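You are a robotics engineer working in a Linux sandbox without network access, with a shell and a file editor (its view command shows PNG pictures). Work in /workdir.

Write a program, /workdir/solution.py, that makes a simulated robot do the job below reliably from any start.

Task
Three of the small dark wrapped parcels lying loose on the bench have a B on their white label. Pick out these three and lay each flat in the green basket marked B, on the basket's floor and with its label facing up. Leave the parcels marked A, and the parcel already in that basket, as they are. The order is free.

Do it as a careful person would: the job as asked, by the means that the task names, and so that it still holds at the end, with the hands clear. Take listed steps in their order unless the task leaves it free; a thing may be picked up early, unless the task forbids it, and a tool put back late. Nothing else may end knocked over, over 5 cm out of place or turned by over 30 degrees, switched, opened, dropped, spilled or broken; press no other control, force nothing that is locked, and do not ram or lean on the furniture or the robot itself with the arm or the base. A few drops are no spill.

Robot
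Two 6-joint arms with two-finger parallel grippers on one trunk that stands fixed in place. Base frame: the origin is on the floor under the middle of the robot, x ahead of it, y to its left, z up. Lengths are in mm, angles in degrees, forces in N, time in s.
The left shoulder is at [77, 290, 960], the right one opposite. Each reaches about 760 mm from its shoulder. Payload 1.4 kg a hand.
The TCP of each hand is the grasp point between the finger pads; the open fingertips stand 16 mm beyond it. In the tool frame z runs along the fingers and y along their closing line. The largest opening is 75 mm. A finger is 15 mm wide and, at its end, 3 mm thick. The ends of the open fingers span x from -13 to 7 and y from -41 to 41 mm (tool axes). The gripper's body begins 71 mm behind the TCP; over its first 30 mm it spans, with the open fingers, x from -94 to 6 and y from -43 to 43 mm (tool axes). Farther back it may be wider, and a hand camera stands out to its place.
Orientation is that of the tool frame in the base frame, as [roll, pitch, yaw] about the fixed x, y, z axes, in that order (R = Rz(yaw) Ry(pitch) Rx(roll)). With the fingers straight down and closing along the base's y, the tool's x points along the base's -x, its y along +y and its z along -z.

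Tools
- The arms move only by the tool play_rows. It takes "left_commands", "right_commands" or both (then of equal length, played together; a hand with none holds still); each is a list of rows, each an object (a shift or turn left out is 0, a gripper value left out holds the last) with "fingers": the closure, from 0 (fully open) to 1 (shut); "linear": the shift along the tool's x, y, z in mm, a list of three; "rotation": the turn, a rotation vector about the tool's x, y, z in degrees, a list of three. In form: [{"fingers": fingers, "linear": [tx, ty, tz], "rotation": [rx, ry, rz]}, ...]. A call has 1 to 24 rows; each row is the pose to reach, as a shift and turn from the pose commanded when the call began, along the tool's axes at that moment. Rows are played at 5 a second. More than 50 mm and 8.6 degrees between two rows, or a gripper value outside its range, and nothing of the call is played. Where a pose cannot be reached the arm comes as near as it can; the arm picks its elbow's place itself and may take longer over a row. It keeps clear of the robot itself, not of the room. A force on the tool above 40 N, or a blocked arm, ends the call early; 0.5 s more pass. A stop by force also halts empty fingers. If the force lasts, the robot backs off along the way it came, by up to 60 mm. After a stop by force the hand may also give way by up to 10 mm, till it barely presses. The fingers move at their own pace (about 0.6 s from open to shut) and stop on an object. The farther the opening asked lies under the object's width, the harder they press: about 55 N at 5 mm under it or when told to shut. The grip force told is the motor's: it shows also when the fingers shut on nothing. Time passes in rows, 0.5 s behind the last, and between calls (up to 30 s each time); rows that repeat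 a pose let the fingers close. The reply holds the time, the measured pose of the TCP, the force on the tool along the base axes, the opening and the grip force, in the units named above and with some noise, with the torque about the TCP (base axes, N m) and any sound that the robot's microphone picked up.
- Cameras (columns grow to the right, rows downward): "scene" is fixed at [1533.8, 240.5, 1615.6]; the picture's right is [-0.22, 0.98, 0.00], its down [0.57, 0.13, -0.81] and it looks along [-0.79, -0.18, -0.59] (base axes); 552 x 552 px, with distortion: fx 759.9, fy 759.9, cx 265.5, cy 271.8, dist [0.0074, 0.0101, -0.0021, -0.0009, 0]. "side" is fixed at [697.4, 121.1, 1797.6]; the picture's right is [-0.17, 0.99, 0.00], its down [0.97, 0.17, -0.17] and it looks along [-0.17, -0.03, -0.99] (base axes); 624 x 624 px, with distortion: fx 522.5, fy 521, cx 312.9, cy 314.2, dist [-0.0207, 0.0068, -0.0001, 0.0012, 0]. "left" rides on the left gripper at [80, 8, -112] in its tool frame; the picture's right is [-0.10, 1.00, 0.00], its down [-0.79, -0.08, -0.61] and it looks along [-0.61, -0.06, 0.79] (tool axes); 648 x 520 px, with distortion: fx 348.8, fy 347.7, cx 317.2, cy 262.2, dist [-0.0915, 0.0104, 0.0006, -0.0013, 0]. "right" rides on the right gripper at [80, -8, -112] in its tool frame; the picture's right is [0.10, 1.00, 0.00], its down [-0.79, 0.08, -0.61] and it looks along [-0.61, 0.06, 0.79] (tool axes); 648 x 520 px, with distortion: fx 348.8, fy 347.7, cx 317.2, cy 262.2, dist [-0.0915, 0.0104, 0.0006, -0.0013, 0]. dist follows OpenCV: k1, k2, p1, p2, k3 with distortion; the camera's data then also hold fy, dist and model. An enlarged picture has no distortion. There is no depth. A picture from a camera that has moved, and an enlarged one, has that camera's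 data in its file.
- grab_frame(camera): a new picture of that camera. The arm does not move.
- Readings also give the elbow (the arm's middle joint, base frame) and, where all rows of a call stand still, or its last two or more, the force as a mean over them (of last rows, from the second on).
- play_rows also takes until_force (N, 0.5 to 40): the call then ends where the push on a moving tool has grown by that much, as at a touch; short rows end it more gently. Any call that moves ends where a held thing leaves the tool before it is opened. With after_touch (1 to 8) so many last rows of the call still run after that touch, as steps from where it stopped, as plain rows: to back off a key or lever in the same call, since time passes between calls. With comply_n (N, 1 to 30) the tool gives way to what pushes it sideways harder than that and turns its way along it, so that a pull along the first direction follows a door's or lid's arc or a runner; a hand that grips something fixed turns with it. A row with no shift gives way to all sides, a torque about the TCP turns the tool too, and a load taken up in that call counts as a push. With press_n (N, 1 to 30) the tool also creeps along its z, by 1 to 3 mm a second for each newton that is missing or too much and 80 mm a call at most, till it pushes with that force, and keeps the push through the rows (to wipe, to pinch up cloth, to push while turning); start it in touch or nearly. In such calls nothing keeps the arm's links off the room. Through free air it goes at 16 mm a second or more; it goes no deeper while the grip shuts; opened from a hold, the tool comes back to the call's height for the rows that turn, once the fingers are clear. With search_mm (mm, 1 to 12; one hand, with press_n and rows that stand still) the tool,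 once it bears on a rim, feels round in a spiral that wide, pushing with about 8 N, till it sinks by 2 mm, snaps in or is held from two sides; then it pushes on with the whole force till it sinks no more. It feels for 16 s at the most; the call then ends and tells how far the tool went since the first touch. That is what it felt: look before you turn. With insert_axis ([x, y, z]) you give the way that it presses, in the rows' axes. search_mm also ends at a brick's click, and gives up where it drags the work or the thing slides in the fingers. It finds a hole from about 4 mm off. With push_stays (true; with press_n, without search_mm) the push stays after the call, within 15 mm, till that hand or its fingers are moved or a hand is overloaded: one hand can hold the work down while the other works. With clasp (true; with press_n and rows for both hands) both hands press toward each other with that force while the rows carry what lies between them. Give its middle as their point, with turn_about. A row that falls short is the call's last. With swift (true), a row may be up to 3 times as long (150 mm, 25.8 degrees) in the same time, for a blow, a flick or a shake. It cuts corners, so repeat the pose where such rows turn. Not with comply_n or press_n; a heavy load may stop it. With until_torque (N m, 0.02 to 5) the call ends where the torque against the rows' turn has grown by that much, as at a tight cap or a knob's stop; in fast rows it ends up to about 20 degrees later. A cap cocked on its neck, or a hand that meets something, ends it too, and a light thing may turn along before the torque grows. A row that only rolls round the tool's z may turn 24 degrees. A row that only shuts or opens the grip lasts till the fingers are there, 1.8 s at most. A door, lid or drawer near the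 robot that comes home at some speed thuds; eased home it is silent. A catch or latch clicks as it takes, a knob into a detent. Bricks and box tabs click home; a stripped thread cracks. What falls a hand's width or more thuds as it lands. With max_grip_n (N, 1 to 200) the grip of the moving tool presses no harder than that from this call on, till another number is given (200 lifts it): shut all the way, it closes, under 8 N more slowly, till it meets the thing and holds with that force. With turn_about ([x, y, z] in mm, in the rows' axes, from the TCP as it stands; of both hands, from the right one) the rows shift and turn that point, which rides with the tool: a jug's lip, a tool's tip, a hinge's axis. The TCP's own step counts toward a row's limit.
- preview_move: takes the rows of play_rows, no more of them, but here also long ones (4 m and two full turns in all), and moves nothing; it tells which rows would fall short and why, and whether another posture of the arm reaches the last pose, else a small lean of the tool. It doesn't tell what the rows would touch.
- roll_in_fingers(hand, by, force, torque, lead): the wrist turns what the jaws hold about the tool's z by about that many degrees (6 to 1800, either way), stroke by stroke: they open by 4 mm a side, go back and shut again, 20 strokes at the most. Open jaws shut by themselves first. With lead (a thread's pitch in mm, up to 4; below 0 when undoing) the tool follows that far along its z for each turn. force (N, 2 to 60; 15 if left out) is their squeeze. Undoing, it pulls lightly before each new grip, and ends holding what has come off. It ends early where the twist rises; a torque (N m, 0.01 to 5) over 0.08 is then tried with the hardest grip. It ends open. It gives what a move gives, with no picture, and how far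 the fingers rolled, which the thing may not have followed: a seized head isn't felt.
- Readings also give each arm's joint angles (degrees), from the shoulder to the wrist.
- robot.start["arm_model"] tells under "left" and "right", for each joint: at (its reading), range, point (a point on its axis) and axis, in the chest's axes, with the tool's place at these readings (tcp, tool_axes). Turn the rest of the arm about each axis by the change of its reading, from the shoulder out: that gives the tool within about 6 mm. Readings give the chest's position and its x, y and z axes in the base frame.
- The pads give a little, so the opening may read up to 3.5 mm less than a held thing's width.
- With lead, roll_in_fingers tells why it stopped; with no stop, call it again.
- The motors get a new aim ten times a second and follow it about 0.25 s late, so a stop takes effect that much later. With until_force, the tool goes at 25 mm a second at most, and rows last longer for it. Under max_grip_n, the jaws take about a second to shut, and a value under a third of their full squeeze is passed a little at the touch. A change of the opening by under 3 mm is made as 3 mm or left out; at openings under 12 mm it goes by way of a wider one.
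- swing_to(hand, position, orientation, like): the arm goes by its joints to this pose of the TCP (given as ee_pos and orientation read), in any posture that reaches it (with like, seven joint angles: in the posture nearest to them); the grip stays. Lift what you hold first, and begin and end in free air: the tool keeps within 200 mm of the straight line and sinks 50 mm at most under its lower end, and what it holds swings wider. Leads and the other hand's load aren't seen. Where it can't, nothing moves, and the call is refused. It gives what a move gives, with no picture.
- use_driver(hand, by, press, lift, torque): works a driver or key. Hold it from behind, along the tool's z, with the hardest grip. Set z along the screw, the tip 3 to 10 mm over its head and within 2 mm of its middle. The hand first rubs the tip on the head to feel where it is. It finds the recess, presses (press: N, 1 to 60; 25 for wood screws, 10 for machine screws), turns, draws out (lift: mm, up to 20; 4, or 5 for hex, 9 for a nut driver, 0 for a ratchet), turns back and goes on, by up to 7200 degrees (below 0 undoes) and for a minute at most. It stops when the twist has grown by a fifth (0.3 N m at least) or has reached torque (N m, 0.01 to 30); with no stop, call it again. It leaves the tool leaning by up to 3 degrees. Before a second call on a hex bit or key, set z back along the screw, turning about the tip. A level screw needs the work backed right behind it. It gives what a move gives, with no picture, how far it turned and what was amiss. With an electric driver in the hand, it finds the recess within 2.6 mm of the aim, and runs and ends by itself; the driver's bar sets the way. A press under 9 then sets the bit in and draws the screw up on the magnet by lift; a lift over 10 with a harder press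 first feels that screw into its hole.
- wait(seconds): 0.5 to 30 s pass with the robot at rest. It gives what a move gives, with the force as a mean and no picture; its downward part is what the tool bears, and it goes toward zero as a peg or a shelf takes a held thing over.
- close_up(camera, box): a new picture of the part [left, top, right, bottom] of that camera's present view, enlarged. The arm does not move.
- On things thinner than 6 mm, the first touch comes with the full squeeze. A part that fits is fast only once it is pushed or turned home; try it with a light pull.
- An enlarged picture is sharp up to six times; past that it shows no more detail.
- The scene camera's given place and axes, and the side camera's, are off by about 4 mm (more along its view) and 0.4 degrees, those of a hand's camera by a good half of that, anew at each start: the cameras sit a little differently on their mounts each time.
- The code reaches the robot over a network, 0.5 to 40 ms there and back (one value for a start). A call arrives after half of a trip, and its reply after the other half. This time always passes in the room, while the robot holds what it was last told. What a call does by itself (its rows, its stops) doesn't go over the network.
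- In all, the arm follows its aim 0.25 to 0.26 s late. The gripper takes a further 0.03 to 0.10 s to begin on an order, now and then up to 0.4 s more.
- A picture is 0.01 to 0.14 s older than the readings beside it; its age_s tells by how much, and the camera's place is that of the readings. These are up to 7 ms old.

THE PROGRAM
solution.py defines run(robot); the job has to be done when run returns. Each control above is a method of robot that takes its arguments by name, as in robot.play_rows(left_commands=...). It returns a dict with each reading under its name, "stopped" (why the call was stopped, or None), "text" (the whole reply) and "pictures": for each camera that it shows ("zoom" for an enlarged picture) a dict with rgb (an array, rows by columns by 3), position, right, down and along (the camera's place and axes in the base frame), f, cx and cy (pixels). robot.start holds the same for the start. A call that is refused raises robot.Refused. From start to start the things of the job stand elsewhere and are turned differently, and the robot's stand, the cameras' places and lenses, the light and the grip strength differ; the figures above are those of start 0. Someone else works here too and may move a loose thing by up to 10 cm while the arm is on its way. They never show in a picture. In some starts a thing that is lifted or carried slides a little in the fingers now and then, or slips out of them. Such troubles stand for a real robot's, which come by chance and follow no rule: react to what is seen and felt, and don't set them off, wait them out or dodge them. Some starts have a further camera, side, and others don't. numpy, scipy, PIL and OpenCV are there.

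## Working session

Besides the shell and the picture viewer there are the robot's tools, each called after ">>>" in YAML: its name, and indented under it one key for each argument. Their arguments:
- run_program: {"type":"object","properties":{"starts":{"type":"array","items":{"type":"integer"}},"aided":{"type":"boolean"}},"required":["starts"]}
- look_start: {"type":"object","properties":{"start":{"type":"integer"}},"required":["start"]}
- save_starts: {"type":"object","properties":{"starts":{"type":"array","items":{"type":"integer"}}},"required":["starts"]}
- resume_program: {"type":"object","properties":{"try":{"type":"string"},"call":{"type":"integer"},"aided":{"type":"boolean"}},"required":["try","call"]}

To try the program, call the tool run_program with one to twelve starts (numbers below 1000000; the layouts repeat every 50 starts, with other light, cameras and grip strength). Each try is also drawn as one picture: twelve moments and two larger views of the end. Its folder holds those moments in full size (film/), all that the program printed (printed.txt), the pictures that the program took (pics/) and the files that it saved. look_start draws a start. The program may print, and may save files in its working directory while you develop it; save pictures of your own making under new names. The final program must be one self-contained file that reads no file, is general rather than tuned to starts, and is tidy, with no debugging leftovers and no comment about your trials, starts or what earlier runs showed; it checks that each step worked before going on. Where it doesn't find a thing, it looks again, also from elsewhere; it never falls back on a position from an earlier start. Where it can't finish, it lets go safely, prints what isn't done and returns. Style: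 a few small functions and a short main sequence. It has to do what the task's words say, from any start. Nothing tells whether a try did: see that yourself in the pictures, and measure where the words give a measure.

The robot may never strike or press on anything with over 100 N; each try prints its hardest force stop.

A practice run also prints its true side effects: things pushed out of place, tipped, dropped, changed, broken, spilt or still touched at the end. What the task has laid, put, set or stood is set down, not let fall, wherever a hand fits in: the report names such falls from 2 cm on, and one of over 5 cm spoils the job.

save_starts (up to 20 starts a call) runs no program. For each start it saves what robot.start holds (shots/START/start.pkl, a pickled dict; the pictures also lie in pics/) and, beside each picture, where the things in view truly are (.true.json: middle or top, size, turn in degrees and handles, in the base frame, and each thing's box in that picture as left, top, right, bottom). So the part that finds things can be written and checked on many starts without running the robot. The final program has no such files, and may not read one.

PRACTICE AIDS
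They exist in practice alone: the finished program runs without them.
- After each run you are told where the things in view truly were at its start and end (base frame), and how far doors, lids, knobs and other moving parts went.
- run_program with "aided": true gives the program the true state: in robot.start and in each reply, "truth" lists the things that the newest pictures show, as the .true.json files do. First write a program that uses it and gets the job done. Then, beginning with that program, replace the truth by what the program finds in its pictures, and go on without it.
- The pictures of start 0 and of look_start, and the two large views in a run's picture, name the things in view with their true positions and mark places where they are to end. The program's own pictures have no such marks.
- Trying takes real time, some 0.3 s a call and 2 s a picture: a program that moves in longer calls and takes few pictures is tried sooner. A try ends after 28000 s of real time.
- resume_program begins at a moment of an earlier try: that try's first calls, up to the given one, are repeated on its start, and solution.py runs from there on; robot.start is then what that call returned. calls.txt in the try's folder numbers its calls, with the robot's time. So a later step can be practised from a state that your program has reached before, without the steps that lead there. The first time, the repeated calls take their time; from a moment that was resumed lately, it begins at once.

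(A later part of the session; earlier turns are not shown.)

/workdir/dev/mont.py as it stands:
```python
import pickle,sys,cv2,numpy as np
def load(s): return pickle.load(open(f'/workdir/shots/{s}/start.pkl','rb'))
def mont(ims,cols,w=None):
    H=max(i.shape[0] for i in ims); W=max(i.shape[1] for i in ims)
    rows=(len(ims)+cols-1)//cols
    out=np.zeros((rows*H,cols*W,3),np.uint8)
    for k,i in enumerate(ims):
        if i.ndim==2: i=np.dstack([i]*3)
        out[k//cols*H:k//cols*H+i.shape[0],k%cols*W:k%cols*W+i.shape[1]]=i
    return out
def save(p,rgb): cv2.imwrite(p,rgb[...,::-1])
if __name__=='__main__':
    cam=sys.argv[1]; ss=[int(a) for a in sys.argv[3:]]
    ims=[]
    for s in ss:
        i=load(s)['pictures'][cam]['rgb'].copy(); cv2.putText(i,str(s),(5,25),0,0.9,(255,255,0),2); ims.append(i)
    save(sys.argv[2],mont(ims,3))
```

```bash
cd /workdir && cat src/c_plan.py && cat src/d_main.py && cat dev/tail.py dev/mk.sh
```

```text
# ---------------------------------------------------------------- planning

def risk(margin):
    """What it costs to leave only that margin, in mm or degrees."""
    return 10 * np.exp(-np.maximum(margin, 0) / 3) - 4 * np.minimum(margin, 0)


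def within_reach(arm, p, R, most=28):
    """The pose, tilted away from the shoulder just as far as the arm needs to reach it."""
    radial = spin(2, bearing(p - SHOULDER[arm.side]))
    tilts = np.arange(0, most + 1, 4).reshape((-1,) + (1,) * (p.ndim - 1))
    options = radial @ spin(1, -tilts) @ inverse(radial) @ R
    best = np.argmax(np.minimum(arm.slack(p, options), 12) - tilts / 20, 0)
    return p, np.take_along_axis(options, np.asarray(best)[None, ..., None, None], 0)[0]


def above(arm, p, R):
    """The pose at carrying height from which the fingers come down edgewise to this one."""
    way = UP - R[..., 2:, 1] * R[..., :, 1]
    return within_reach(arm, p + way * (CARRY - p[..., 2:]) / way[..., 2:], R)


def swept(arm, pose, opening, load=None):
    """Points of the hand and its load on the way down to the poses, lowest first, their radii,
    and the least room that the joints have on that way."""
    points, radii = hand_points(opening)
    if load is not None:
        points = np.concatenate([np.broadcast_to(points, (len(load),) + points.shape), load], 1)
        radii = np.r_[radii, np.zeros(load.shape[1])]
    top = above(arm, *pose)
    way = [between(pose, top, fraction) for fraction in (0, 0.12, 0.26, 0.44, 0.65)]
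    return (np.stack([p[:, None] + points @ inverse(R) for p, R in way]), radii,
            np.minimum(arm.slack(*pose), arm.slack(*top)))


def descent_cost(sweep, basket, things):
    """The risk of touching anything, or of running out of reach, on such a way."""
    points, radii, slack = sweep
    gaps = [basket.gap(points)] + [thing.gap(points[:3]) for thing in things]
    return risk(np.min([(gap - radii).min((0, 2)) for gap in gaps], 0)) + risk(slack)


def improve(cost, x, low, high, rounds, share=1):
    """Random local search from each of the guesses x; returns them and their costs, best first.

    Each try changes that share of the unknowns.
    """
    rng = np.random.default_rng(0)
    costs = cost(x)
    for _ in range(rounds):
        spread = 0.15 * 0.04 ** rng.random((len(x), 1)) * (high - low) * (rng.random(x.shape) < share)
        trial = np.clip(x + spread * rng.normal(size=x.shape), low, high)
        trial_costs = cost(trial)
        x, costs = np.where((trial_costs < costs)[:, None], trial, x), np.minimum(costs, trial_costs)
    return x[np.argsort(costs)], np.sort(costs)


def good_guesses(cost, low, high, cell):
    """Good points of a box, drawn from different cells of its first axes, and their costs."""
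    x = np.random.default_rng(0).uniform(low, high, (5000, len(low)))
    x = x[np.argsort(cost(x))]
    firsts = np.unique(x[:, :len(cell)] // cell, axis=0, return_index=True)[1]
    x = x[np.sort(firsts)[:160]]
    return improve(cost, x, np.maximum(low, x - REFINE(cell, low)), np.minimum(high, x + REFINE(cell, low)), 25)


def REFINE(cell, low):
    return np.r_[np.array(cell) / 2, np.full(len(low) - len(cell), 99)]


@dataclass
class Grasp:
    cost: float
    pose: tuple
    opening: float
    lean: float
    pads: np.ndarray            # where the pads take hold, from the middle of the parcel's top


def plan_grasps(arm, parcel, basket, things):
    """For each lean, the best grip across the parcel's width."""
    length, width, height = parcel.size
    lean, flip, roll, skew, offset, room = np.array(list(product(
        LEANS, (0, 180), range(-15, 16, 5), (-8, 0, 8), (-10, 0, 10), (6, 9, 13))), float).T
    opening = np.minimum(width + 2 * room, OPENING)
    too_low = np.maximum(3 - 0.3 * height + (opening / 2 + 3) * np.abs(np.sin(np.radians(roll))), 0)
    pads = np.c_[offset, 0 * offset, 13 - 0.7 * height + too_low]
    frame = parcel.R @ spin(2, flip)
    R = frame @ tool(skew, lean, roll)
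    p = parcel.p + apply(frame, pads) - R @ PAD
    cost = (((lean - 10) / 45) ** 2 + (roll / 16) ** 2 + (skew / 14) ** 2 + (offset / 18) ** 2
            + (too_low / 4) ** 2 + (OPENING - opening) / 80)
    near = arm.slack(p, R) > 0
    cost[~near] = 99
    if near.any():
        cost[near] += descent_cost(swept(arm, (p[near], R[near]), opening[near]), basket, [parcel, *things])
    best = [np.argmin(np.where(lean == each, cost, np.inf)) for each in LEANS]
    return [Grasp(cost[i], (p[i], R[i]), opening[i], lean[i], pads[i]) for i in best]


def in_hand(parcel, lean, pads):
    """The parcel in the tool frame, once the fingers have shut on it."""
    R = inverse(tool(0, lean))
    return replace(parcel, p=PAD - apply(R, pads), R=R)


def set_down(held, basket, slot):
    """For a slot (x, y in the basket; the tool's yaw, lean and roll): the tool's pose as the held
    parcel touches the floor, the parcel once it lies flat, and how far it sinks when let go."""
    R = tool(slot[..., 2], slot[..., 3], slot[..., 4])
    parcel = held.carried(np.zeros(3), R)
    bottom = parcel.p - held.size[2] * parcel.R[..., 2]
    sink = bottom[..., 2] - parcel.outline()[..., 2].min(-1)
    spot = basket.p + slot[..., :2] @ basket.R[:, :2].T + FLOOR * UP
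    flat = replace(held, p=spot + held.size[2] * UP, R=spin(2, bearing(parcel.R[..., 0])), state='released')
    return (spot + sink[..., None] * UP - bottom, R), flat, sink


def plan_layout(jobs, basket, things):
    """The grasp and slot for the first of the jobs (arm, parcel, grasps), such that the parcels of
    the others fit into the basket after it."""
    def evaluate(job, x, earlier=()):
        arm, parcel, grasps = job
        pick = np.minimum(x[:, 5] * len(grasps), len(grasps) - 1).astype(int)
        grasp_cost, lean, pads = (np.array([getattr(g, name) for g in grasps])[pick] for name in ('cost', 'lean', 'pads'))
        held = in_hand(parcel, lean, pads)
        pose, flat, sink = set_down(held, basket, x)
        sweep = swept(arm, pose, parcel.size[1] + RELEASE, held.outline())
        cost = grasp_cost + (sink / 9) ** 2 + descent_cost(sweep, basket, [*things, *earlier])
        return cost, flat, sweep[0][0], pick

    def joint_cost(x):
        total, earlier = 0, []
        for job, slot in zip(jobs, np.split(x, len(jobs), 1)):
            cost, flat, _, _ = evaluate(job, slot, earlier)
            total, earlier = total + cost, earlier + [flat]
        return total

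    low, high = np.array([(-115, -80, -130, -15, -20, 0), (115, 80, 130, 50, 20, 1)])
    options = [good_guesses(lambda x: evaluate(job, x)[0], low, high, (25, 25, 45))[0] for job in jobs]
    costs, flats, points, _ = zip(*map(evaluate, jobs, options))
    index = np.ix_(*(range(len(option)) for option in options))
    total = sum(cost[i] for cost, i in zip(costs, index))
    for a, b in combinations(range(len(jobs)), 2):
        total = total + risk(flats[a].gap(points[b][:, None]).min(-1) + 4)[index[b], index[a]]
    best = np.unravel_index(np.argsort(total, None)[:600:6], total.shape)
    x = np.hstack([option[i] for option, i in zip(options, best)])
    for count in (100, 30):
        x, total = improve(joint_cost, x[:count], np.tile(low, len(jobs)), np.tile(high, len(jobs)), 80, 0.25)
    return jobs[0][2][evaluate(jobs[0], x[:1])[3][0]], x[0, :5], total[0]


def plan_slide(arm, parcel, basket, things):
    """The poses between which shut fingers on its top draw a parcel to where it can be gripped."""
    def poses(x):
        shift, R = np.c_[x[:, :2], 0 * x[:, 0]], tool(*x[:, 2:].T)
        return shift, parcel.p - 0.3 * parcel.size[2] * unit(shift) - R @ (5, 0, 16), R

    def cost(x):
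        shift, p, R = poses(x)
        total = np.linalg.norm(shift, axis=1) / 100 + (x[:, 3] / 50) ** 2 + (x[:, 4] / 40) ** 2
        for fraction in (0, 0.5, 1):
            total += descent_cost(swept(arm, (p + fraction * shift, R), 0), basket, things)
        for fraction in (0.35, 0.7, 1):
            moved = parcel.outline() + fraction * shift[:, None]
            gap = np.min([thing.gap(moved).min(1) for thing in [basket, *things]], 0)
            total += risk(gap / 2) / 2
        goal = parcel.p + shift
        too_far = np.linalg.norm((goal - SHOULDER[arm.side])[:, :2], axis=1) - 500
        too_near = basket.p[0] - 120 - goal[:, 0]       # the bench is only known to reach so far
        return (total + np.maximum(50 - gap, 0) / 5 + np.maximum(too_far, 0) / 30
                + np.maximum(too_near, 0) / 5 * (shift[:, 0] < 0))

    low, high = np.array([(-160, -160, -130, 5, -35), (160, 160, 130, 55, 35)])
    x = improve(cost, good_guesses(cost, low, high, (40, 40, 45))[0][:40], low, high, 60)[0]
    shift, p, R = poses(x[:1])
    return (p[0], R[0]), (p[0] + shift[0], R[0])


# ---------------------------------------------------------------- the arms

class Arm:
    """One arm, steered by where its hand truly is.

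    The joints read several degrees off. Their errors, and a shift of the whole arm, are estimated
    from the basket's outline in every picture of the hand's camera.
    """
    DOUBT = np.array([1.5, 3, 3, 4, 3, 3, 8, 8, 4])
    DRIFT = np.array([0.3] * 6 + [1.5] * 3)

    def __init__(self, robot, side):
        self.robot, self.side, self.reply = robot, side, robot.start
        self.error, self.cov = np.zeros(9), np.diag(self.DOUBT ** 2)
        self.calibrated = False

    def reading(self):
        return (np.array(self.reply[f'{self.side}_ee_pos']),
                Rotation.from_euler('xyz', self.reply[f'{self.side}_orientation'], degrees=True).as_matrix())

    def width(self):
        return self.reply[f'{self.side}_gripper_width']

    def pose(self, error=None):
        error = self.error if error is None else error
        p, R = pose_of(self.side, joints_of(self.side, *self.reading()) + error[:6])
        return p + error[6:], R

    def joints(self, p, R):
        """What the joints read at a true pose."""
        return joints_of(self.side, p - self.error[6:], R) - self.error[:6]

    def slack(self, p, R):
        """How far the joints, true and read, are from their limits at the poses."""
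        read = self.joints(p, R)
        both = np.stack([read, read + self.error[:6]])
        return np.minimum(both - JOINT_RANGE[0], JOINT_RANGE[1] - both).min((0, -1))

    def play(self, rows, **options):
        self.reply = self.robot.play_rows(**{f'{self.side}_commands': rows}, **options)
        return not self.reply['stopped']

    def follow(self, way, step=35, **options):
        """Move along way(0..1), a curve of read poses. False if the move was stopped."""
        p, R = way(np.linspace(0, 1, 50))
        turns = np.linalg.norm(turn_vector(R[1:] @ inverse(R[:-1])), axis=1)
        count = int(49 * max(np.linalg.norm(np.diff(p, axis=0), axis=1).max() / step, turns.max() / 7)) + 1
        p, R = way(np.arange(1, count + 1) / count)
        for first in range(0, count, 24):
            p0, R0 = self.reading() if first == 0 else (p[first - 1], R[first - 1])
            rows = [{'linear': ((point - p0) @ R0).tolist(), 'rotation': turn_vector(R0.T @ axes).tolist()}
                    for point, axes in zip(p[first:first + 24], R[first:first + 24])]
            if not self.play(rows, **options):
                return False
        return True

    def move(self, pose, tries=3, **options):
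        """Go straight to a true pose, making up for the joints' give. False if the move was stopped."""
        goal = pose_of(self.side, self.joints(*pose))
        for _ in range(tries):
            start = self.reading()
            if not self.follow(lambda fraction: between(start, goal, fraction[:, None]), **options):
                return False
            if np.linalg.norm(self.reading()[0] - goal[0]) < 2:
                break
        return True

    def rise(self):
        if self.pose()[0][2] < CARRY - 15 and not self.move(above(self, *self.pose()), tries=2, step=20):
            raise Setback('the hand was stopped on its way up')

    def travel(self, pose):
        """Go to a pose at or above carrying height, turning each joint the short way."""
        def way(fraction):
            p, R = pose_of(self.side, start + fraction[:, None] * (goal - start))
            return np.c_[p[:, :2], np.maximum(p[:, 2], np.linspace(*heights, 50)[np.int32(49 * fraction)])], R

        self.rise()
        start, goal = joints_of(self.side, *self.reading()), self.joints(*pose)
        heights = self.reading()[0][2], pose_of(self.side, goal)[0][2]
        if not self.follow(way):
            raise Setback('the hand was stopped on its way')

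    def park(self):
        outward = np.sign(SHOULDER[self.side][1])
        pose = SHOULDER[self.side] + (190, 180 * outward, 40), tool(30 * outward, 10)
        if np.linalg.norm(self.pose()[0] - pose[0]) > 50:
            self.travel(pose)

    def fingers(self, opening):
        self.play([{'fingers': 1 - min(opening / OPENING, 1)}] * 3, max_grip_n=GRIP_FORCE)

    def descend(self, pose, height):
        """Come down in stages from above the pose to that height over it. False at a touch."""
        top = above(self, *pose)
        stages = np.linspace(top[0][2] - pose[0][2], height, 4)[1:] / (top[0][2] - pose[0][2])
        return self.move(top) and all(self.approach(between(pose, top, stage), 10) for stage in stages)

    def approach(self, pose, force):
        """Move gently to a pose. False at a touch; friction alone is no touch, as it is gone at the next try."""
        for _ in range(4):
            before = self.pose()[0]
            if self.move(pose, step=5, until_force=force):
                return True
            if np.linalg.norm(self.pose()[0] - before) < 3:
                break
        return False

    def look(self, basket):
        """A picture from the hand, with the arm's errors brought up to date by it."""
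        def placed(error):
            p, R = self.pose(error)
            return p + R @ mount, R @ axes, basket

        view = View(self.robot.grab_frame(camera=self.side)['pictures'][self.side])
        p, R = self.reading()
        mount, axes = (view.p - p) @ R, R.T @ view.R
        blobs = green_blobs(view)
        edge = green_edge(view, blobs) if blobs else ([], [])
        if len(edge[0]) > 40:
            error, cov, agree = fit_outline(view, edge, placed, self.error, self.cov + np.diag(self.DRIFT ** 2))
            if agree > max(35, 0.35 * len(edge[0])):
                self.error, self.cov, self.calibrated = error, cov, True
        view.p, view.R, _ = placed(self.error)
        return view


# ---------------------------------------------------------------- the bench

class Bench:
    """What is known of the basket and the parcels."""

    def __init__(self, robot):
        self.robot = robot
        self.arms = [Arm(robot, side) for side in SHOULDER]
        self.cameras = [name for name in ('scene', 'side') if name in robot.start['pictures']]
        self.basket, self.parcels, self.untouched = None, [], True

    def of(self, *states):
        return [parcel for parcel in self.parcels if parcel.state in states]

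    def round(self, parcel):
        """The other things near a parcel."""
        return [other for other in self.parcels if other is not parcel and np.linalg.norm(other.p - parcel.p) < 300]

    def arm_for(self, point):
        return min(self.arms, key=lambda arm: np.linalg.norm(SHOULDER[arm.side] - (point - self.basket.p * (0, 1, 0))))

    def note(self, view):
        """Enter the parcels of a view; returns those marked B."""
        seen = []
        for quad, corners in labels_on_wrappers(view):
            middle, letter = corners.mean(0), read_letter(view, quad)
            old = min(self.parcels, key=lambda parcel: np.linalg.norm(parcel.p - middle), default=None)
            if old and np.linalg.norm(view.cast(quad, old.p).mean(0) - old.p) > 30:
                old = None
            inside = self.basket.holds(middle)
            if letter != 'B':
                if not inside and (not old or letter == 'A'):
                    R = spin(2, bearing(corners[1] - corners[0]))
                    self.enter(Parcel(middle + 12 * UP, R, (100, 70, 47), state='other'), old)
            elif inside and (old.state == 'resident' if old else self.untouched):
                if not old:
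                    size, label = RESIDENT_FORMAT
                    found = fit_label(view, quad, size, label, (FLOOR + size[2] - 1) * UP, tilt_doubt=0.01)[0]
                    self.enter(replace(found, state='resident'), old)
            else:
                laid = old and old.state in ('released', 'settled')
                formats = [(old.size, old.label)] if laid else LOOSE_FORMATS
                found = identify(view, quad, formats, FLOOR if inside else BENCH)
                if found.tilt() < 9:
                    found.R = spin(2, bearing(found.R[:, 0]))
                    found.state = 'settled' if laid else 'loose'
                seen.append(self.enter(found, old))
        return seen

    def enter(self, parcel, old):
        self.parcels = [other for other in self.parcels if other is not old] + [parcel]
        return parcel

    def scan(self, camera):
        """Find the basket with a fixed camera, and read the labels in it and on either side."""
        view = View(self.robot.grab_frame(camera=camera)['pictures'][camera])
        found = find_basket(view, self.basket)
        if not found:
            return
        self.basket, error = self.basket or found[0], found[1]
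        for sideways in (-300, 300, 0):
            middle = self.basket.p + (-20, sideways, BENCH + 30)
            half = 215 * view.K[0, 0] / ((middle - view.p) @ view.R[:, 2])
            box = np.clip(view.project(middle) + [[-half], [half]], 0, view.grey.shape[::-1]).ravel()
            if min(box[2:] - box[:2]) > 40:
                zoom = View(self.robot.close_up(camera=camera, box=[int(edge) for edge in box])['pictures']['zoom'])
                zoom.p, zoom.R = zoom.p + error[:3], turn(error[3:]) @ zoom.R
                self.note(zoom)

    def peer(self, arm, point, back=90, height=CARRY):
        """Look at a point with a hand's camera; returns the parcels marked B that it shows."""
        radial = unit((point - SHOULDER[arm.side]) * (1, 1, 0))
        p = (point - back * radial) * (1, 1, 0) + height * UP
        arm.travel(within_reach(arm, p, tool(bearing(radial)), most=52))
        view = arm.look(self.basket)
        return self.note(view) if arm.calibrated else []

    def calibrate(self, arm):
        for back in (210, 160, 260):
            if not arm.calibrated:
                self.peer(arm, self.basket.p, back, CARRY + 40)
        if not arm.calibrated:
            raise Setback(f'the {arm.side} hand does not see the basket')

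    def all_seen(self):
        return len(self.of('loose', 'settled')) >= WANTED and self.of('resident')

    def survey(self):
        """Look for all parcels marked B: with the fixed cameras, then if need be with the hands."""
        self.parcels = self.of('resident', 'released', 'settled', 'other')
        for arm in self.arms:
            arm.park()
        for camera in self.cameras:
            if not self.all_seen():
                self.scan(camera)
        if not self.basket:
            raise Setback('the basket is not to be seen')
        for ahead, sideways in ((0, 1), (0, -1), (-100, 270), (-100, -270), (80, 270), (80, -270), (-90, 1), (-90, -1)):
            if not self.all_seen():
                point = self.basket.p + (ahead, sideways, 0)
                arm = self.arm_for(point)
                self.calibrate(arm)
                self.peer(arm, point, back=120, height=CARRY + 40)
                arm.park()
        if self.all_seen():
            self.parcels = self.of('resident', 'settled', 'loose', 'other')

    def find_again(self, parcel, seen, tolerance):
        """The parcel among those just seen, if it still lies where it did."""
        for other in seen:
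            if np.linalg.norm(other.p - parcel.p) < tolerance:
                return other
        raise Setback('a parcel is not where it was')


# ---------------------------------------------------------------- the job

def feasible(grasps):
    least = min(grasp.cost for grasp in grasps)
    return [grasp for grasp in grasps if grasp.cost < least + 3] if least < TIGHT else []


def job_for(bench, parcel):
    """(arm, parcel, grasps); one that must be slid first is taken to allow a middling lean."""
    arm = bench.arm_for(parcel.p)
    grasps = feasible(plan_grasps(arm, parcel, bench.basket, bench.round(parcel)))
    return arm, parcel, grasps


def slide(bench, arm, parcel):
    """Draw a parcel that cannot be gripped where it lies to a better place."""
    start, end = plan_slide(arm, parcel, bench.basket, bench.round(parcel))
    arm.fingers(0)
    arm.travel(above(arm, *start))
    if not arm.descend(start, 15) or arm.approach((start[0] - 12 * UP, start[1]), 5):
        raise Setback('the fingers did not come to rest on the parcel')
    press = (start[0][2] - arm.pose()[0][2] + SLIDE_PRESS) * UP
    arm.move((start[0] - press, start[1]), tries=1, step=4)
    arm.move((end[0] - press, end[1]), tries=1, step=6)
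    arm.move((arm.pose()[0] + 25 * UP, arm.pose()[1]), tries=1, step=5)


def pick(bench, arm, parcel, grasp):
    """Grip the parcel and lift it; returns it as it lies in the hand."""
    arm.fingers(grasp.opening)
    arm.travel(above(arm, *grasp.pose))
    if not arm.descend(grasp.pose, 0.7 * parcel.size[2] + 28):
        raise Setback('the hand touched something above the parcel')
    seen = bench.find_again(parcel, bench.note(arm.look(bench.basket)), 14)
    twist = spin(2, (bearing(seen.R[:, 0]) - bearing(parcel.R[:, 0]) + 90) % 180 - 90)
    pose = seen.p + twist @ (grasp.pose[0] - parcel.p), twist @ grasp.pose[1]
    top = above(arm, *pose)
    arm.move(between(pose, top, (0.7 * parcel.size[2] + 12) / (top[0][2] - pose[0][2])), step=10)
    arm.approach(pose, 8)
    if arm.pose()[0][2] > pose[0][2] + 7:
        raise Setback('the fingers did not get down beside the parcel')
    arm.fingers(0)
    if abs(arm.width() - parcel.size[1]) > 8:
        arm.fingers(grasp.opening)
        raise Setback('the fingers did not shut on the parcel')
    bench.parcels.remove(seen)
    bench.untouched = False
    arm.rise()
    return in_hand(parcel, grasp.lean, grasp.pads)


def check_hold(bench, arm, held):
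    """The held parcel as the hand's camera shows it now; it may have slid between the fingers."""
    if arm.width() < held.size[2] - 8:
        raise Setback('the parcel slipped out of the fingers')
    view = arm.look(bench.basket)
    p, R = arm.pose()
    expected = held.carried(p, R)
    for quad in find_labels(view):
        if np.linalg.norm(view.cast(quad, expected.p, expected.R[:, 2]).mean(0) - expected.p) < 40:
            found, misfit = fit_label(view, quad, held.size, held.label, expected.p, expected.R[:, 2], 10, 15)
            normal, middle = found.R[:, 2] @ R, (found.p - p) @ R
            if misfit < 8 and abs(middle[1]) < 8:
                return replace(held, p=middle * (1, 0, 1), R=spin(1, bearing(normal[[2, 0]])))
    return held


def place(bench, arm, held, slot):
    """Lower the held parcel till it touches the basket's floor, and let go."""
    for _ in range(3):
        arm.travel(above(arm, *set_down(held, bench.basket, slot)[0]))
        held = check_hold(bench, arm, held)
        pose, flat, sink = set_down(held, bench.basket, slot)
        if arm.descend(pose, 15):
            arm.approach((pose[0] - (sink + 10) * UP, pose[1]), 5)
        if arm.width() < held.size[2] - 8:
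            raise Setback('the parcel slipped out of the fingers')
        if arm.pose()[0][2] < pose[0][2] + 8:
            break
    else:
        raise Setback('the parcel does not get down to the floor of the basket')
    arm.fingers(held.size[1] + RELEASE)
    bench.parcels.append(flat)


def handle_next(bench):
    """Take one loose parcel a step on: into the basket or, first, to where it can be gripped."""
    jobs = [job_for(bench, parcel) for parcel in bench.of('loose')]
    arm, parcel, _ = min(jobs, key=lambda job: (not job[2], job[1].size))
    later = [(a, p, grasps or [Grasp(0, None, OPENING, 20, (13 - 0.7 * p.size[2]) * UP)])
             for a, p, grasps in jobs if p is not parcel]
    bench.calibrate(arm)
    parcel = bench.find_again(parcel, bench.peer(arm, parcel.p), 30)
    job = job_for(bench, parcel)
    if not job[2]:
        return slide(bench, arm, parcel)
    grasp, slot, _ = plan_layout([job, *later], bench.basket, bench.of('resident', 'released', 'settled'))
    place(bench, arm, pick(bench, arm, parcel, grasp), slot)


def run(robot):
    bench = Bench(robot)
    for _ in range(ROUNDS):
        try:
            bench.survey()
            if not bench.of('loose'):
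                break
            handle_next(bench)
        except Setback as setback:
            print(f'Trying again: {setback}.')
    for arm in bench.arms:
        arm.park()
    done = len(bench.of('settled'))
    print('All parcels lie in the basket.' if done >= WANTED else f'Not done: {WANTED - done} parcels are not seen to lie flat in the basket.')


# ================= debug
import pickle, time, traceback
np.set_printoptions(suppress=True, precision=1, linewidth=220)
_LOG, _TXT, _S = [], [], {}
def _say(*a): _TXT.append('%4d %5.0f ' % (len(_LOG), _S.get('time', 0)) + ' '.join(str(x) for x in a))
def _ang(R):
    y=R[:,1]; roll=np.degrees(np.arcsin(y[2])); yaw=bearing(y)-90; M=spin(0,-roll)@spin(2,-yaw)@R
    return np.array([(yaw+180)%360-180,np.degrees(np.arctan2(M[0,2],-M[2,2])),roll])
def _pp(p): return f'<{p.state} {p.size[0]} {p.p} y{bearing(p.R[:,0]):.0f} t{p.tilt():.0f}>'
def _truth():
    return ' '.join(f"{t['name'][:2]}{t['centre']}y{t['yaw']:.0f}t{t['tilt']}" for t in _S.get('truth', []) if t['name'][:4] in ('8 by', '9 by', '11 b', 'bask'))
class _Rec:
    def __init__(s, r):
        s._r = r; s.start = r.start; s.Refused = r.Refused
        if NOSIDE: s.start = dict(r.start, pictures={k: v for k, v in r.start['pictures'].items() if k != 'side'})
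    def __getattr__(s, n):
        def f(**k):
            r = getattr(s._r, n)(**k); _LOG.append((n, k, r))
            if 'time' in r: _S['time'] = r['time']
            if 'truth' in r: _S['truth'] = r['truth']
            if n == 'play_rows':
                h = 'left' if 'left_commands' in k else 'right'; rows = k[h + '_commands']
                _say('     .', h[0], len(rows), np.round(rows[-1].get('linear', rows[-1].get('fingers')), 1), k.get('until_force', ''), r[h + '_ee_pos'], 'F', r[h + '_ft_force'], 'w', r[h + '_gripper_width'], r[h + '_finger_force'], (r['stopped'] or '')[:110], [l for l in r['text'].split('\n') if 'sound' in l.lower() or 'short' in l] or '')
            return r
        return f
def _wrap(owner, name, show):
    g = globals(); f = getattr(owner, name) if owner else g[name]
    def w(*a, **k):
        pre = a[0].pose()[0] if name == 'look' else None
        t = time.time()
        try: r = f(*a, **k)
        except Setback as e: _say('!!', name, e, _truth()); raise
        _say(name, show(a, r) if pre is None else f'{a[0].side} d{a[0].pose()[0]-pre} err{a[0].error} agree {_S.pop("agree", None)}', f'[{time.time()-t:.0f}s]' if time.time() - t > 3 else '')
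        return r
    setattr(owner, name, w) if owner else g.__setitem__(name, w)
_fo = fit_outline
def fit_outline(*a):
    r = _fo(*a); _S['agree'] = (int(r[2]), len(a[1][0])); return r
_wrap(Arm, 'look', None)
_wrap(Bench, 'survey', lambda a, r: f'B{a[0].basket.p[:2]} ' + ' '.join(_pp(p) for p in a[0].parcels if p.state != 'other') + f' others {[tuple(p.p[:2].round().astype(int).tolist()) for p in a[0].of("other")]} | ' + _truth())
_wrap(Bench, 'note', lambda a, r: ' '.join(map(_pp, r)))
_wrap(None, 'plan_layout', lambda a, r: f'cost {r[2]:.1f} grasp {r[0].cost:.1f} {r[0].pose[0]} {_ang(r[0].pose[1])} open {r[0].opening} slot {r[1]}')
_wrap(None, 'plan_slide', lambda a, r: f'{r[0][0]} -> {r[1][0]} {_ang(r[0][1])}')
_wrap(None, 'check_hold', lambda a, r: f'was {a[2].p} {bearing(a[2].R[[2,0],2]):.0f} now {r.p} {bearing(r.R[[2,0],2]):.0f}' + (' UNSEEN' if r is a[2] else ''))
_wrap(None, 'pick', lambda a, r: _truth())
_wrap(None, 'slide', lambda a, r: _truth())
_wrap(None, 'place', lambda a, r: f'{a[1].pose()[0]} {_pp(a[0].parcels[-1])} ' + _truth())
_wrap(None, 'handle_next', lambda a, r: '')
_run = run
def run(robot):
    rec = _Rec(robot)
    try: _run(rec)
    except Exception: _say(traceback.format_exc()); print(traceback.format_exc()[-600:])
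    pickle.dump((rec.start, _LOG), open('log.pkl', 'wb')); open('log.txt', 'w').write('\n'.join(_TXT) + '\n')
#!/bin/bash
# mk.sh [debug [noside]]
cd /workdir; cat src/a_geometry.py src/b_vision.py src/c_plan.py src/d_main.py > solution.py
if [ "$1" = debug ]; then echo "NOSIDE = $([ "$2" = noside ] && echo True || echo False)" >> solution.py; cat dev/tail.py >> solution.py; fi
python -c "import solution" && wc -l solution.py
```

```bash
cd /workdir; ls runs; cut -c1-260 runs/006_start1/log.txt | head -70
```

```text
003_start0
004_start1
004_start2
004_start28
004_start5
005_start2
006_start1
   1     3      . r 13 [  63.7 -369.5  -15.5]  [249.3, -480.0, 1001.7] F [4.7, -1.4, 2.4] w 75.1 0.1  
   3     3 note <loose 109 [ 564.3 -230.9  790.4] y-127 t0> 
   4     3 note <loose 86 [541.2 245.8 782.5] y156 t0> <loose 78 [412.1 262.7 771.6] y165 t0> 
   5     3 note <loose 78 [ 555.2 -250.6  770.6] y-129 t12> 
   5     3 survey B[592.1 -23.2] <loose 86 [541.2 245.8 782.5] y156 t0> <loose 78 [412.1 262.7 771.6] y165 t0> <resident 131 [669.3   1.8 793.3] y88 t0> <loose 78 [ 555.2 -250.6  770.6] y-129 t12> others [(721, -345)] | 8 [407.0, 265.0, 762.0]y-14t0 ba[590.0, 
   6     8      . l 16 [-161.  -391.7   51.3]  [410.2, 87.7, 960.2] F [-3.0, 2.7, -1.2] w 75.1 0.0  
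   7     8 look left d[-1.4  5.1 -6.2] err[ 0.5  1.2 -0.5  2.5 -0.4 -1.7  3.9 -2.1  0.9] agree (134, 194) 
   7     8 note <loose 86 [537.8 244.5 781.7] y-23 t0> 
   8    11      . l 7 [170.1 113.  -19.4]  [329.4, 267.4, 919.3] F [4.4, -1.6, 1.1] w 75.1 0.1  
   9    11 look left d[ 0.3 -1.6  1.1] err[ 0.6  1.1 -0.6  2.7 -0.1 -1.1  4.8 -3.9  1. ] agree (78, 130) 
   9    11 note <loose 86 [538.1 247.7 783. ] y156 t0> <loose 78 [410.8 265.3 772. ] y165 t0> 
   9    11 plan_layout cost 2.5 grasp 0.6 [403.3 267.3 769.6] [-14.7  35.    0. ] open 70.0 slot [-13.4 -40.5 -57.2  35.6   3.6] [4s]
  10    16      . l 3 0.1  [329.3, 267.6, 919.2] F [3.1, -1.1, 0.9] w 71.0 0.0  
  11    17      . l 5 [-76.6  10.9   2.1]  [405.6, 268.1, 927.5] F [4.1, -1.2, 0.7] w 71.0 0.1  
  12    18      . l 1 [-0.2 -0.4  1.3]  [406.8, 268.2, 927.9] F [0.8, -0.7, 1.2] w 71.0 0.0  
  13    20      . l 8 [22.6 -1.6 28.7] 10 [408.1, 267.4, 894.8] F [0.9, 0.2, 3.0] w 71.0 0.0  
  14    21      . l 1 [ 3.2 -0.5  1.8] 10 [406.4, 266.7, 889.9] F [3.1, 0.9, 1.3] w 71.0 0.1  
  15    23      . l 7 [20.6  0.1 26.8] 10 [407.2, 267.9, 857.9] F [0.4, 0.1, 1.7] w 71.0 0.1  
  16    25      . l 8 [22.5 -1.2 29.3] 10 [407.3, 267.6, 820.3] F [1.0, 0.0, 4.1] w 71.0 0.0  
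  17    25 look left d[-2.1  1.4  1.5] err[ 0.6  1.3 -0.3  2.4 -0.1 -1.   3.8 -2.6  4.2] agree (61, 78) 
  17    25 note <loose 86 [410.  266.8 773.5] y-15 t0> 
  18    26      . l 2 [ 8.2  0.  12.9]  [409.1, 267.1, 804.5] F [0.0, 0.2, 3.0] w 71.0 0.1  
  19    28      . l 6 [16.8 -0.1 21.5] 8 [409.3, 267.5, 777.6] F [1.5, -0.5, 1.9] w 71.0 0.1  
  20    31      . l 3 1.0  [408.9, 268.2, 777.1] F [-1.5, -0.5, 0.4] w 42.4 18.2  
  21    33      . l 8 [ -90.     2.6 -117.9]  [403.0, 268.0, 915.8] F [0.4, 0.6, -2.7] w 42.4 17.6  
  22    33      . l 1 [-8.3  1.5 -5.8]  [405.6, 267.8, 924.2] F [2.7, 1.2, -1.8] w 42.4 17.9  
  22    33 pick 8 [403.0, 269.0, 908.0]y-14t0 ba[590.0, -20.0, 800.0]y-90t0 9 [539.0, 249.0, 767.0]y-24t0 11[561.0, -227.0, 771.0]y53t0 [23s]
  23    36      . l 12 [-201.5 -281.8  140.3]  [570.4, -65.9, 945.1] F [1.8, -1.4, 1.4] w 42.4 17.9  
  24    36 look left d[0. 0. 0.] err[ 0.6  1.3 -0.3  2.4 -0.1 -1.   3.8 -2.6  4.2] agree (83, 245) 
  24    36 check_hold was [-7.8  0.   2.5] -145 now [-7.8  0.   2.5] -145 UNSEEN 
  25    38      . l 1 [ 7.7 -8.7  8. ]  [565.8, -68.8, 934.2] F [3.9, -1.6, 2.0] w 42.4 18.1  
  26    38      . l 1 [ 0.4 -1.5  1.4]  [564.4, -70.2, 933.7] F [-2.4, 1.6, 0.5] w 42.4 18.0  
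  27    39      . l 9 [31.1 -2.8 31.5] 10 [565.0, -69.1, 927.4] F [2.5, -1.2, 0.5] w 42.4 18.0 stopped in row 2 (left hand): the force on the tool changed by as much as was asked; the commanded pose now li 
  28    40      . l 8 [25.8 -2.8 27.8] 10 [564.4, -69.0, 923.6] F [-1.2, 1.3, -0.8] w 42.4 18.1 stopped in row 3 (left hand): the force on the tool changed by as much as was asked; the commanded pose now li 
  29    41      . l 7 [22.8 -1.8 25.6] 10 [564.4, -68.8, 922.6] F [-0.8, 0.3, -0.7] w 42.4 17.6 stopped in row 2 (left hand): the force on the tool changed by as much as was asked; the commanded pose now li 
  30    42      . l 1 [-8.1  1.3 -6.1]  [564.4, -69.5, 927.7] F [-9.0, 5.8, -3.5] w 42.4 17.9  
  31    42 look left d[0. 0. 0.] err[ 0.6  1.3 -0.3  2.4 -0.1 -1.   3.8 -2.6  4.2] agree (82, 280) 
  31    42 check_hold was [-7.8  0.   2.5] -145 now [-7.8  0.   2.5] -145 UNSEEN 
  32    43      . l 1 [-4.1  1.  -2.9]  [565.8, -70.1, 928.8] F [4.2, -3.0, 0.0] w 42.4 18.1  
  33    44      . l 1 [-2.6 -0.1 -3.1]  [565.7, -69.2, 929.3] F [13.4, -8.5, 0.6] w 42.4 17.4  
  34    45      . l 1 [-2.8 -0.5 -2.2]  [564.9, -70.0, 933.4] F [7.4, -4.7, 1.3] w 42.4 17.6  
  35    46      . l 9 [30.9 -3.2 31.2] 10 [565.9, -68.7, 927.1] F [-0.8, 1.2, 0.2] w 42.4 17.8 stopped in row 5 (left hand): the force on the tool changed by as much as was asked; the commanded pose now li 
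  36    47      . l 8 [25.8 -3.8 27.2] 10 [564.9, -68.7, 925.3] F [2.1, -1.3, -0.1] w 42.4 17.9 stopped in row 3 (left hand): the force on the tool changed by as much as was asked; the commanded pose now li 
  37    48      . l 1 [-6.2  0.4 -4.3]  [566.2, -70.0, 934.5] F [5.1, -3.6, 2.2] w 42.4 18.0  
  38    48 look left d[0. 0. 0.] err[ 0.6  1.3 -0.3  2.4 -0.1 -1.   3.8 -2.6  4.2] agree (83, 246) 
  38    48 check_hold was [-7.8  0.   2.5] -145 now [-7.8  0.   2.5] -145 UNSEEN 
  39    49      . l 1 [ 1.5 -1.3  0.7]  [565.2, -70.2, 929.8] F [3.6, -1.2, 1.3] w 42.4 17.5  
  40    50      . l 1 [-2.   0.4 -2.2]  [564.1, -69.2, 926.6] F [3.4, -2.7, 0.6] w 42.4 17.9  
  41    51      . l 1 [-5.2  1.2 -3.3]  [564.6, -69.4, 926.6] F [-1.9, 3.5, -0.9] w 42.4 18.1  
  42    52      . l 8 [25.3 -2.2 27.3] 10 [564.6, -67.4, 922.1] F [0.5, -0.4, -1.1] w 42.4 17.9 stopped in row 2 (left hand): the force on the tool changed by as much as was asked; the commanded pose now li 
  43    53      . l 7 [20.7 -2.6 25.4] 10 [564.3, -67.5, 921.1] F [-5.7, 3.4, -1.6] w 42.4 17.7 stopped in row 3 (left hand): the force on the tool changed by as much as was asked; the commanded pose now li 
  43    53 !! place the parcel does not get down to the floor of the basket 8 [566.0, -57.0, 899.0]y-58t9 ba[590.0, -20.0, 800.0]y-90t0 9 [539.0, 249.0, 767.0]y-24t0 11[561.0, -227.0, 771.0]y53t0 8 [842.0, -234.0, 761.0]y-56t0 11[738.0, -375.0, 779.0]y-143t18 
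  43    53 !! handle_next the parcel does not get down to the floor of the basket 8 [566.0, -57.0, 899.0]y-58t9 ba[590.0, -20.0, 800.0]y-90t0 9 [539.0, 249.0, 767.0]y-24t0 11[561.0, -227.0, 771.0]y53t0 8 [842.0, -234.0, 761.0]y-56t0 11[738.0, -375.0, 779.0]y-1
  44    58      . l 24 [ 380.1   81.5 -478.5]  [303.0, 482.3, 998.9] F [5.9, 2.1, 3.1] w 42.4 17.5  
  45    59      . l 2 [ 37.6  19.8 -10.5]  [259.6, 486.6, 1000.1] F [3.8, 1.7, 1.2] w 42.4 18.1  
  47    59 note <loose 109 [ 564.1 -230.9  790.5] y-127 t0> 
  48    59 note <loose 86 [541.  245.8 782.6] y156 t0> 
  49    59 note <loose 109 [ 564.2 -230.7  790.8] y-127 t0> 
  51    59 note <loose 109 [ 564.5 -230.9  788.2] y-127 t0> 
  52    59 note <loose 86 [540.3 243.2 784.5] y-24 t0> 
  53    59 note <loose 109 [ 564.5 -230.9  788.2] y-127 t0> 
  54    66      . l 20 [  10.  -508.8   25.1]  [493.3, 37.3, 967.9] F [-6.8, 5.2, -3.5] w 42.4 18.2  
  55    66 look left d[ 0.4 -0.7 -0.3] err[ 0.7  1.2 -0.1  2.2 -0.3 -1.2  3.9 -3.9  4.5] agree (176, 270) 
  55    66 note  
  56    70      . l 20 [ 379.6  253.8 -229. ]  [255.7, 486.0, 997.1] F [4.8, 2.2, 2.1] w 42.4 17.7  
  57    74      . r 15 [ 50.8 390.1  31.6]  [402.7, -121.4, 960.9] F [-6.3, -4.3, -2.4] w 75.1 0.1  
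  58    74 look right d[-1.4  4.9 10.2] err[ 1.2 -2.2  0.9 -2.8  0.3 -4.5 -6.2 -2.5 -1.2] agree (151, 176) 
  58    74 note <loose 109 [ 562.5 -230.6  791.3] y53 t0> 
  59    76      . r 3 [-83.9  -8.3  40. ]  [488.4, -83.5, 948.2] F [0.9, 1.1, 1.2] w 75.1 0.2  
  60    76 look right d[-0.7 -1.1 -4.3] err[  1.1  -1.7   1.   -3.5   0.5  -5.1 -10.4  -2.5  -1.8] agree (141, 207) 
```

```bash
cd /workdir && cat dev/util.py; ls runs/006_start1 runs/006_start1/pics | head -70
```

```text
import sys,json,glob,os; sys.path.insert(0,'/workdir/dev')
from mont import *
from base import *
from scipy.optimize import least_squares
np.set_printoptions(suppress=True,precision=1,linewidth=200)
def proj(c,P):
    d=np.asarray(P,float)-c['position']; z=d@c['along']; x=d@c['right']/z; y=d@c['down']/z
    if 'dist' in c:
        k1,k2,p1,p2,k3=c['dist']; r=x*x+y*y; g=1+k1*r+k2*r*r+k3*r**3
        x,y=x*g+2*p1*x*y+p2*(r+2*x*x), y*g+p1*(r+2*y*y)+2*p2*x*y
    return np.stack([c['cx']+c['f']*x,c['cy']+c.get('fy',c['f'])*y],-1)
def corners(t):
    s=np.array([[i,j,k] for i in(-.5,.5) for j in(-.5,.5) for k in(-.5,.5)])*t['size']
    return s@rv([0,0,t['yaw']]).T+t['centre']
def moved(c,x,about):
    R=rv(x[3:]); c=dict(c); c['position']=about+R@(c['position']-about)+x[:3]
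    for k in('right','down','along'): c[k]=R@c[k]
    return c
def pose_err(c,things,about):
    H,W=c['rgb'].shape[:2]
    things=[t for t in things if 'size' in t and 'box' in t and t['tilt']==0 and ((corners(t)-c['position'])@c['along']).min()>40]
    def res(x):
        cc=moved(c,x,about); o=[]
        for t in things:
            u=proj(cc,corners(t)); b=np.r_[u.min(0),u.max(0)]; B=np.array(t['box'])
            if B[0]>1 and B[1]>1 and B[2]<W-2 and B[3]<H-2: o+=list(b-B)
        return np.r_[o,x[:3]/30,x[3:]/20]
    r=least_squares(res,np.zeros(6),loss='soft_l1')
    return r.x,np.sqrt(np.mean(r.fun[:-6]**2)) if len(r.fun)>6 else 0,(len(r.fun)-6)//4
def truth(s):
    T={}
    for f in glob.glob(f'/workdir/shots/{s}/pics/*.true.json'):
        for t in json.load(open(f))['things']: T[t['name']]=t
    return T
EDG=[(a,b) for a in range(8) for b in range(a) if bin(a^b).count('1')==1]
def draw_box(im,c,t,col=(255,0,255)):
    C=corners(t)
    for a,b in EDG:
        P=np.linspace(C[a],C[b],8); d=P-c['position']; z=d@c['along']
        if z.min()<10 or (np.linalg.norm(d,axis=1)/z).max()>1.9: continue
        cv2.polylines(im,[np.int32(proj(c,P)*8)],False,col,1,cv2.LINE_AA,3)
def gam(i,g=0.7): return (255*(i/255.)**g).astype(np.uint8)
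NAMES=['8 by 4 by 2 cm boxed parcel','9 by 6 by 3 cm bundled parcel','11 by 5 by 4 cm bundled parcel']
def ortho(c,centre,yaw,half,res):
    u,v=np.meshgrid(np.arange(-half[0],half[0],res),-np.arange(-half[1],half[1],res))
    P=np.stack([u,v,0*u],-1)@rv([0,0,yaw]).T+centre
    m=proj(c,P).astype(np.float32)
    return cv2.remap(c['rgb'],m[...,0],m[...,1],cv2.INTER_LINEAR)
def grid(im,res,step):
    im=im.copy(); H,W=im.shape[:2]
    o=im.copy()
    for k in range(-40,41):
        col=(255,0,0) if k%5==0 else (255,255,0)
        cv2.line(o,(int(W/2+k*step/res),0),(int(W/2+k*step/res),H),col,1); cv2.line(o,(0,int(H/2+k*step/res)),(W,int(H/2+k*step/res)),col,1)
    return cv2.addWeighted(im,.7,o,.3,0)
runs/006_start1:
calls.txt
film
film.png
log.pkl
log.txt
pics
printed.txt
solution.py

runs/006_start1/pics:
000_left.json
000_left.png
000_right.json
000_right.png
000_scene.json
000_scene.png
000_side.json
000_side.png
002_scene.json
002_scene.png
003_zoom.json
003_zoom.png
004_zoom.json
004_zoom.png
005_zoom.json
005_zoom.png
008_left.json
008_left.png
010_left.json
010_left.png
020_left.json
020_left.png
029_left.json
029_left.png
037_left.json
037_left.png
045_left.json
045_left.png
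055_scene.json
055_scene.png
056_zoom.json
056_zoom.png
057_zoom.json
057_zoom.png
058_zoom.json
058_zoom.png
059_side.json
059_side.png
060_zoom.json
060_zoom.png
061_zoom.json
061_zoom.png
062_zoom.json
062_zoom.png
065_left.json
065_left.png
069_right.json
069_right.png
071_right.json
071_right.png
075_left.json
075_left.png
079_right.json
079_right.png
083_left.json
083_left.png
087_right.json
087_right.png
091_left.json
```

```bash
cd /workdir && python - <<'E'
import cv2,numpy as np
ims=[cv2.imread(f'runs/006_start1/pics/{n}.png') for n in ('008_left','010_left','020_left','029_left')]
m=np.vstack([np.hstack(ims[:2]),np.hstack(ims[2:])])
m=(255*(m/255.)**0.8).astype(np.uint8)
cv2.imwrite('dev/v1.png',m)
E
cat runs/006_start1/calls.txt | sed -n 20,40p | cut -c1-250
```

```text
20 30.6 s play_rows
21 32.7 s play_rows
22 33.4 s play_rows
23 36.5 s play_rows
24 36.5 s grab_frame
25 37.5 s play_rows
26 38.2 s play_rows
27 39.2 s play_rows
28 40.3 s play_rows
29 41.3 s play_rows
30 42.0 s play_rows
31 42.0 s grab_frame
32 43.1 s play_rows
33 43.9 s play_rows
34 44.6 s play_rows
35 46.1 s play_rows
36 47.3 s play_rows
37 48.1 s play_rows
38 48.1 s grab_frame
39 49.3 s play_rows
40 50.0 s play_rows
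```

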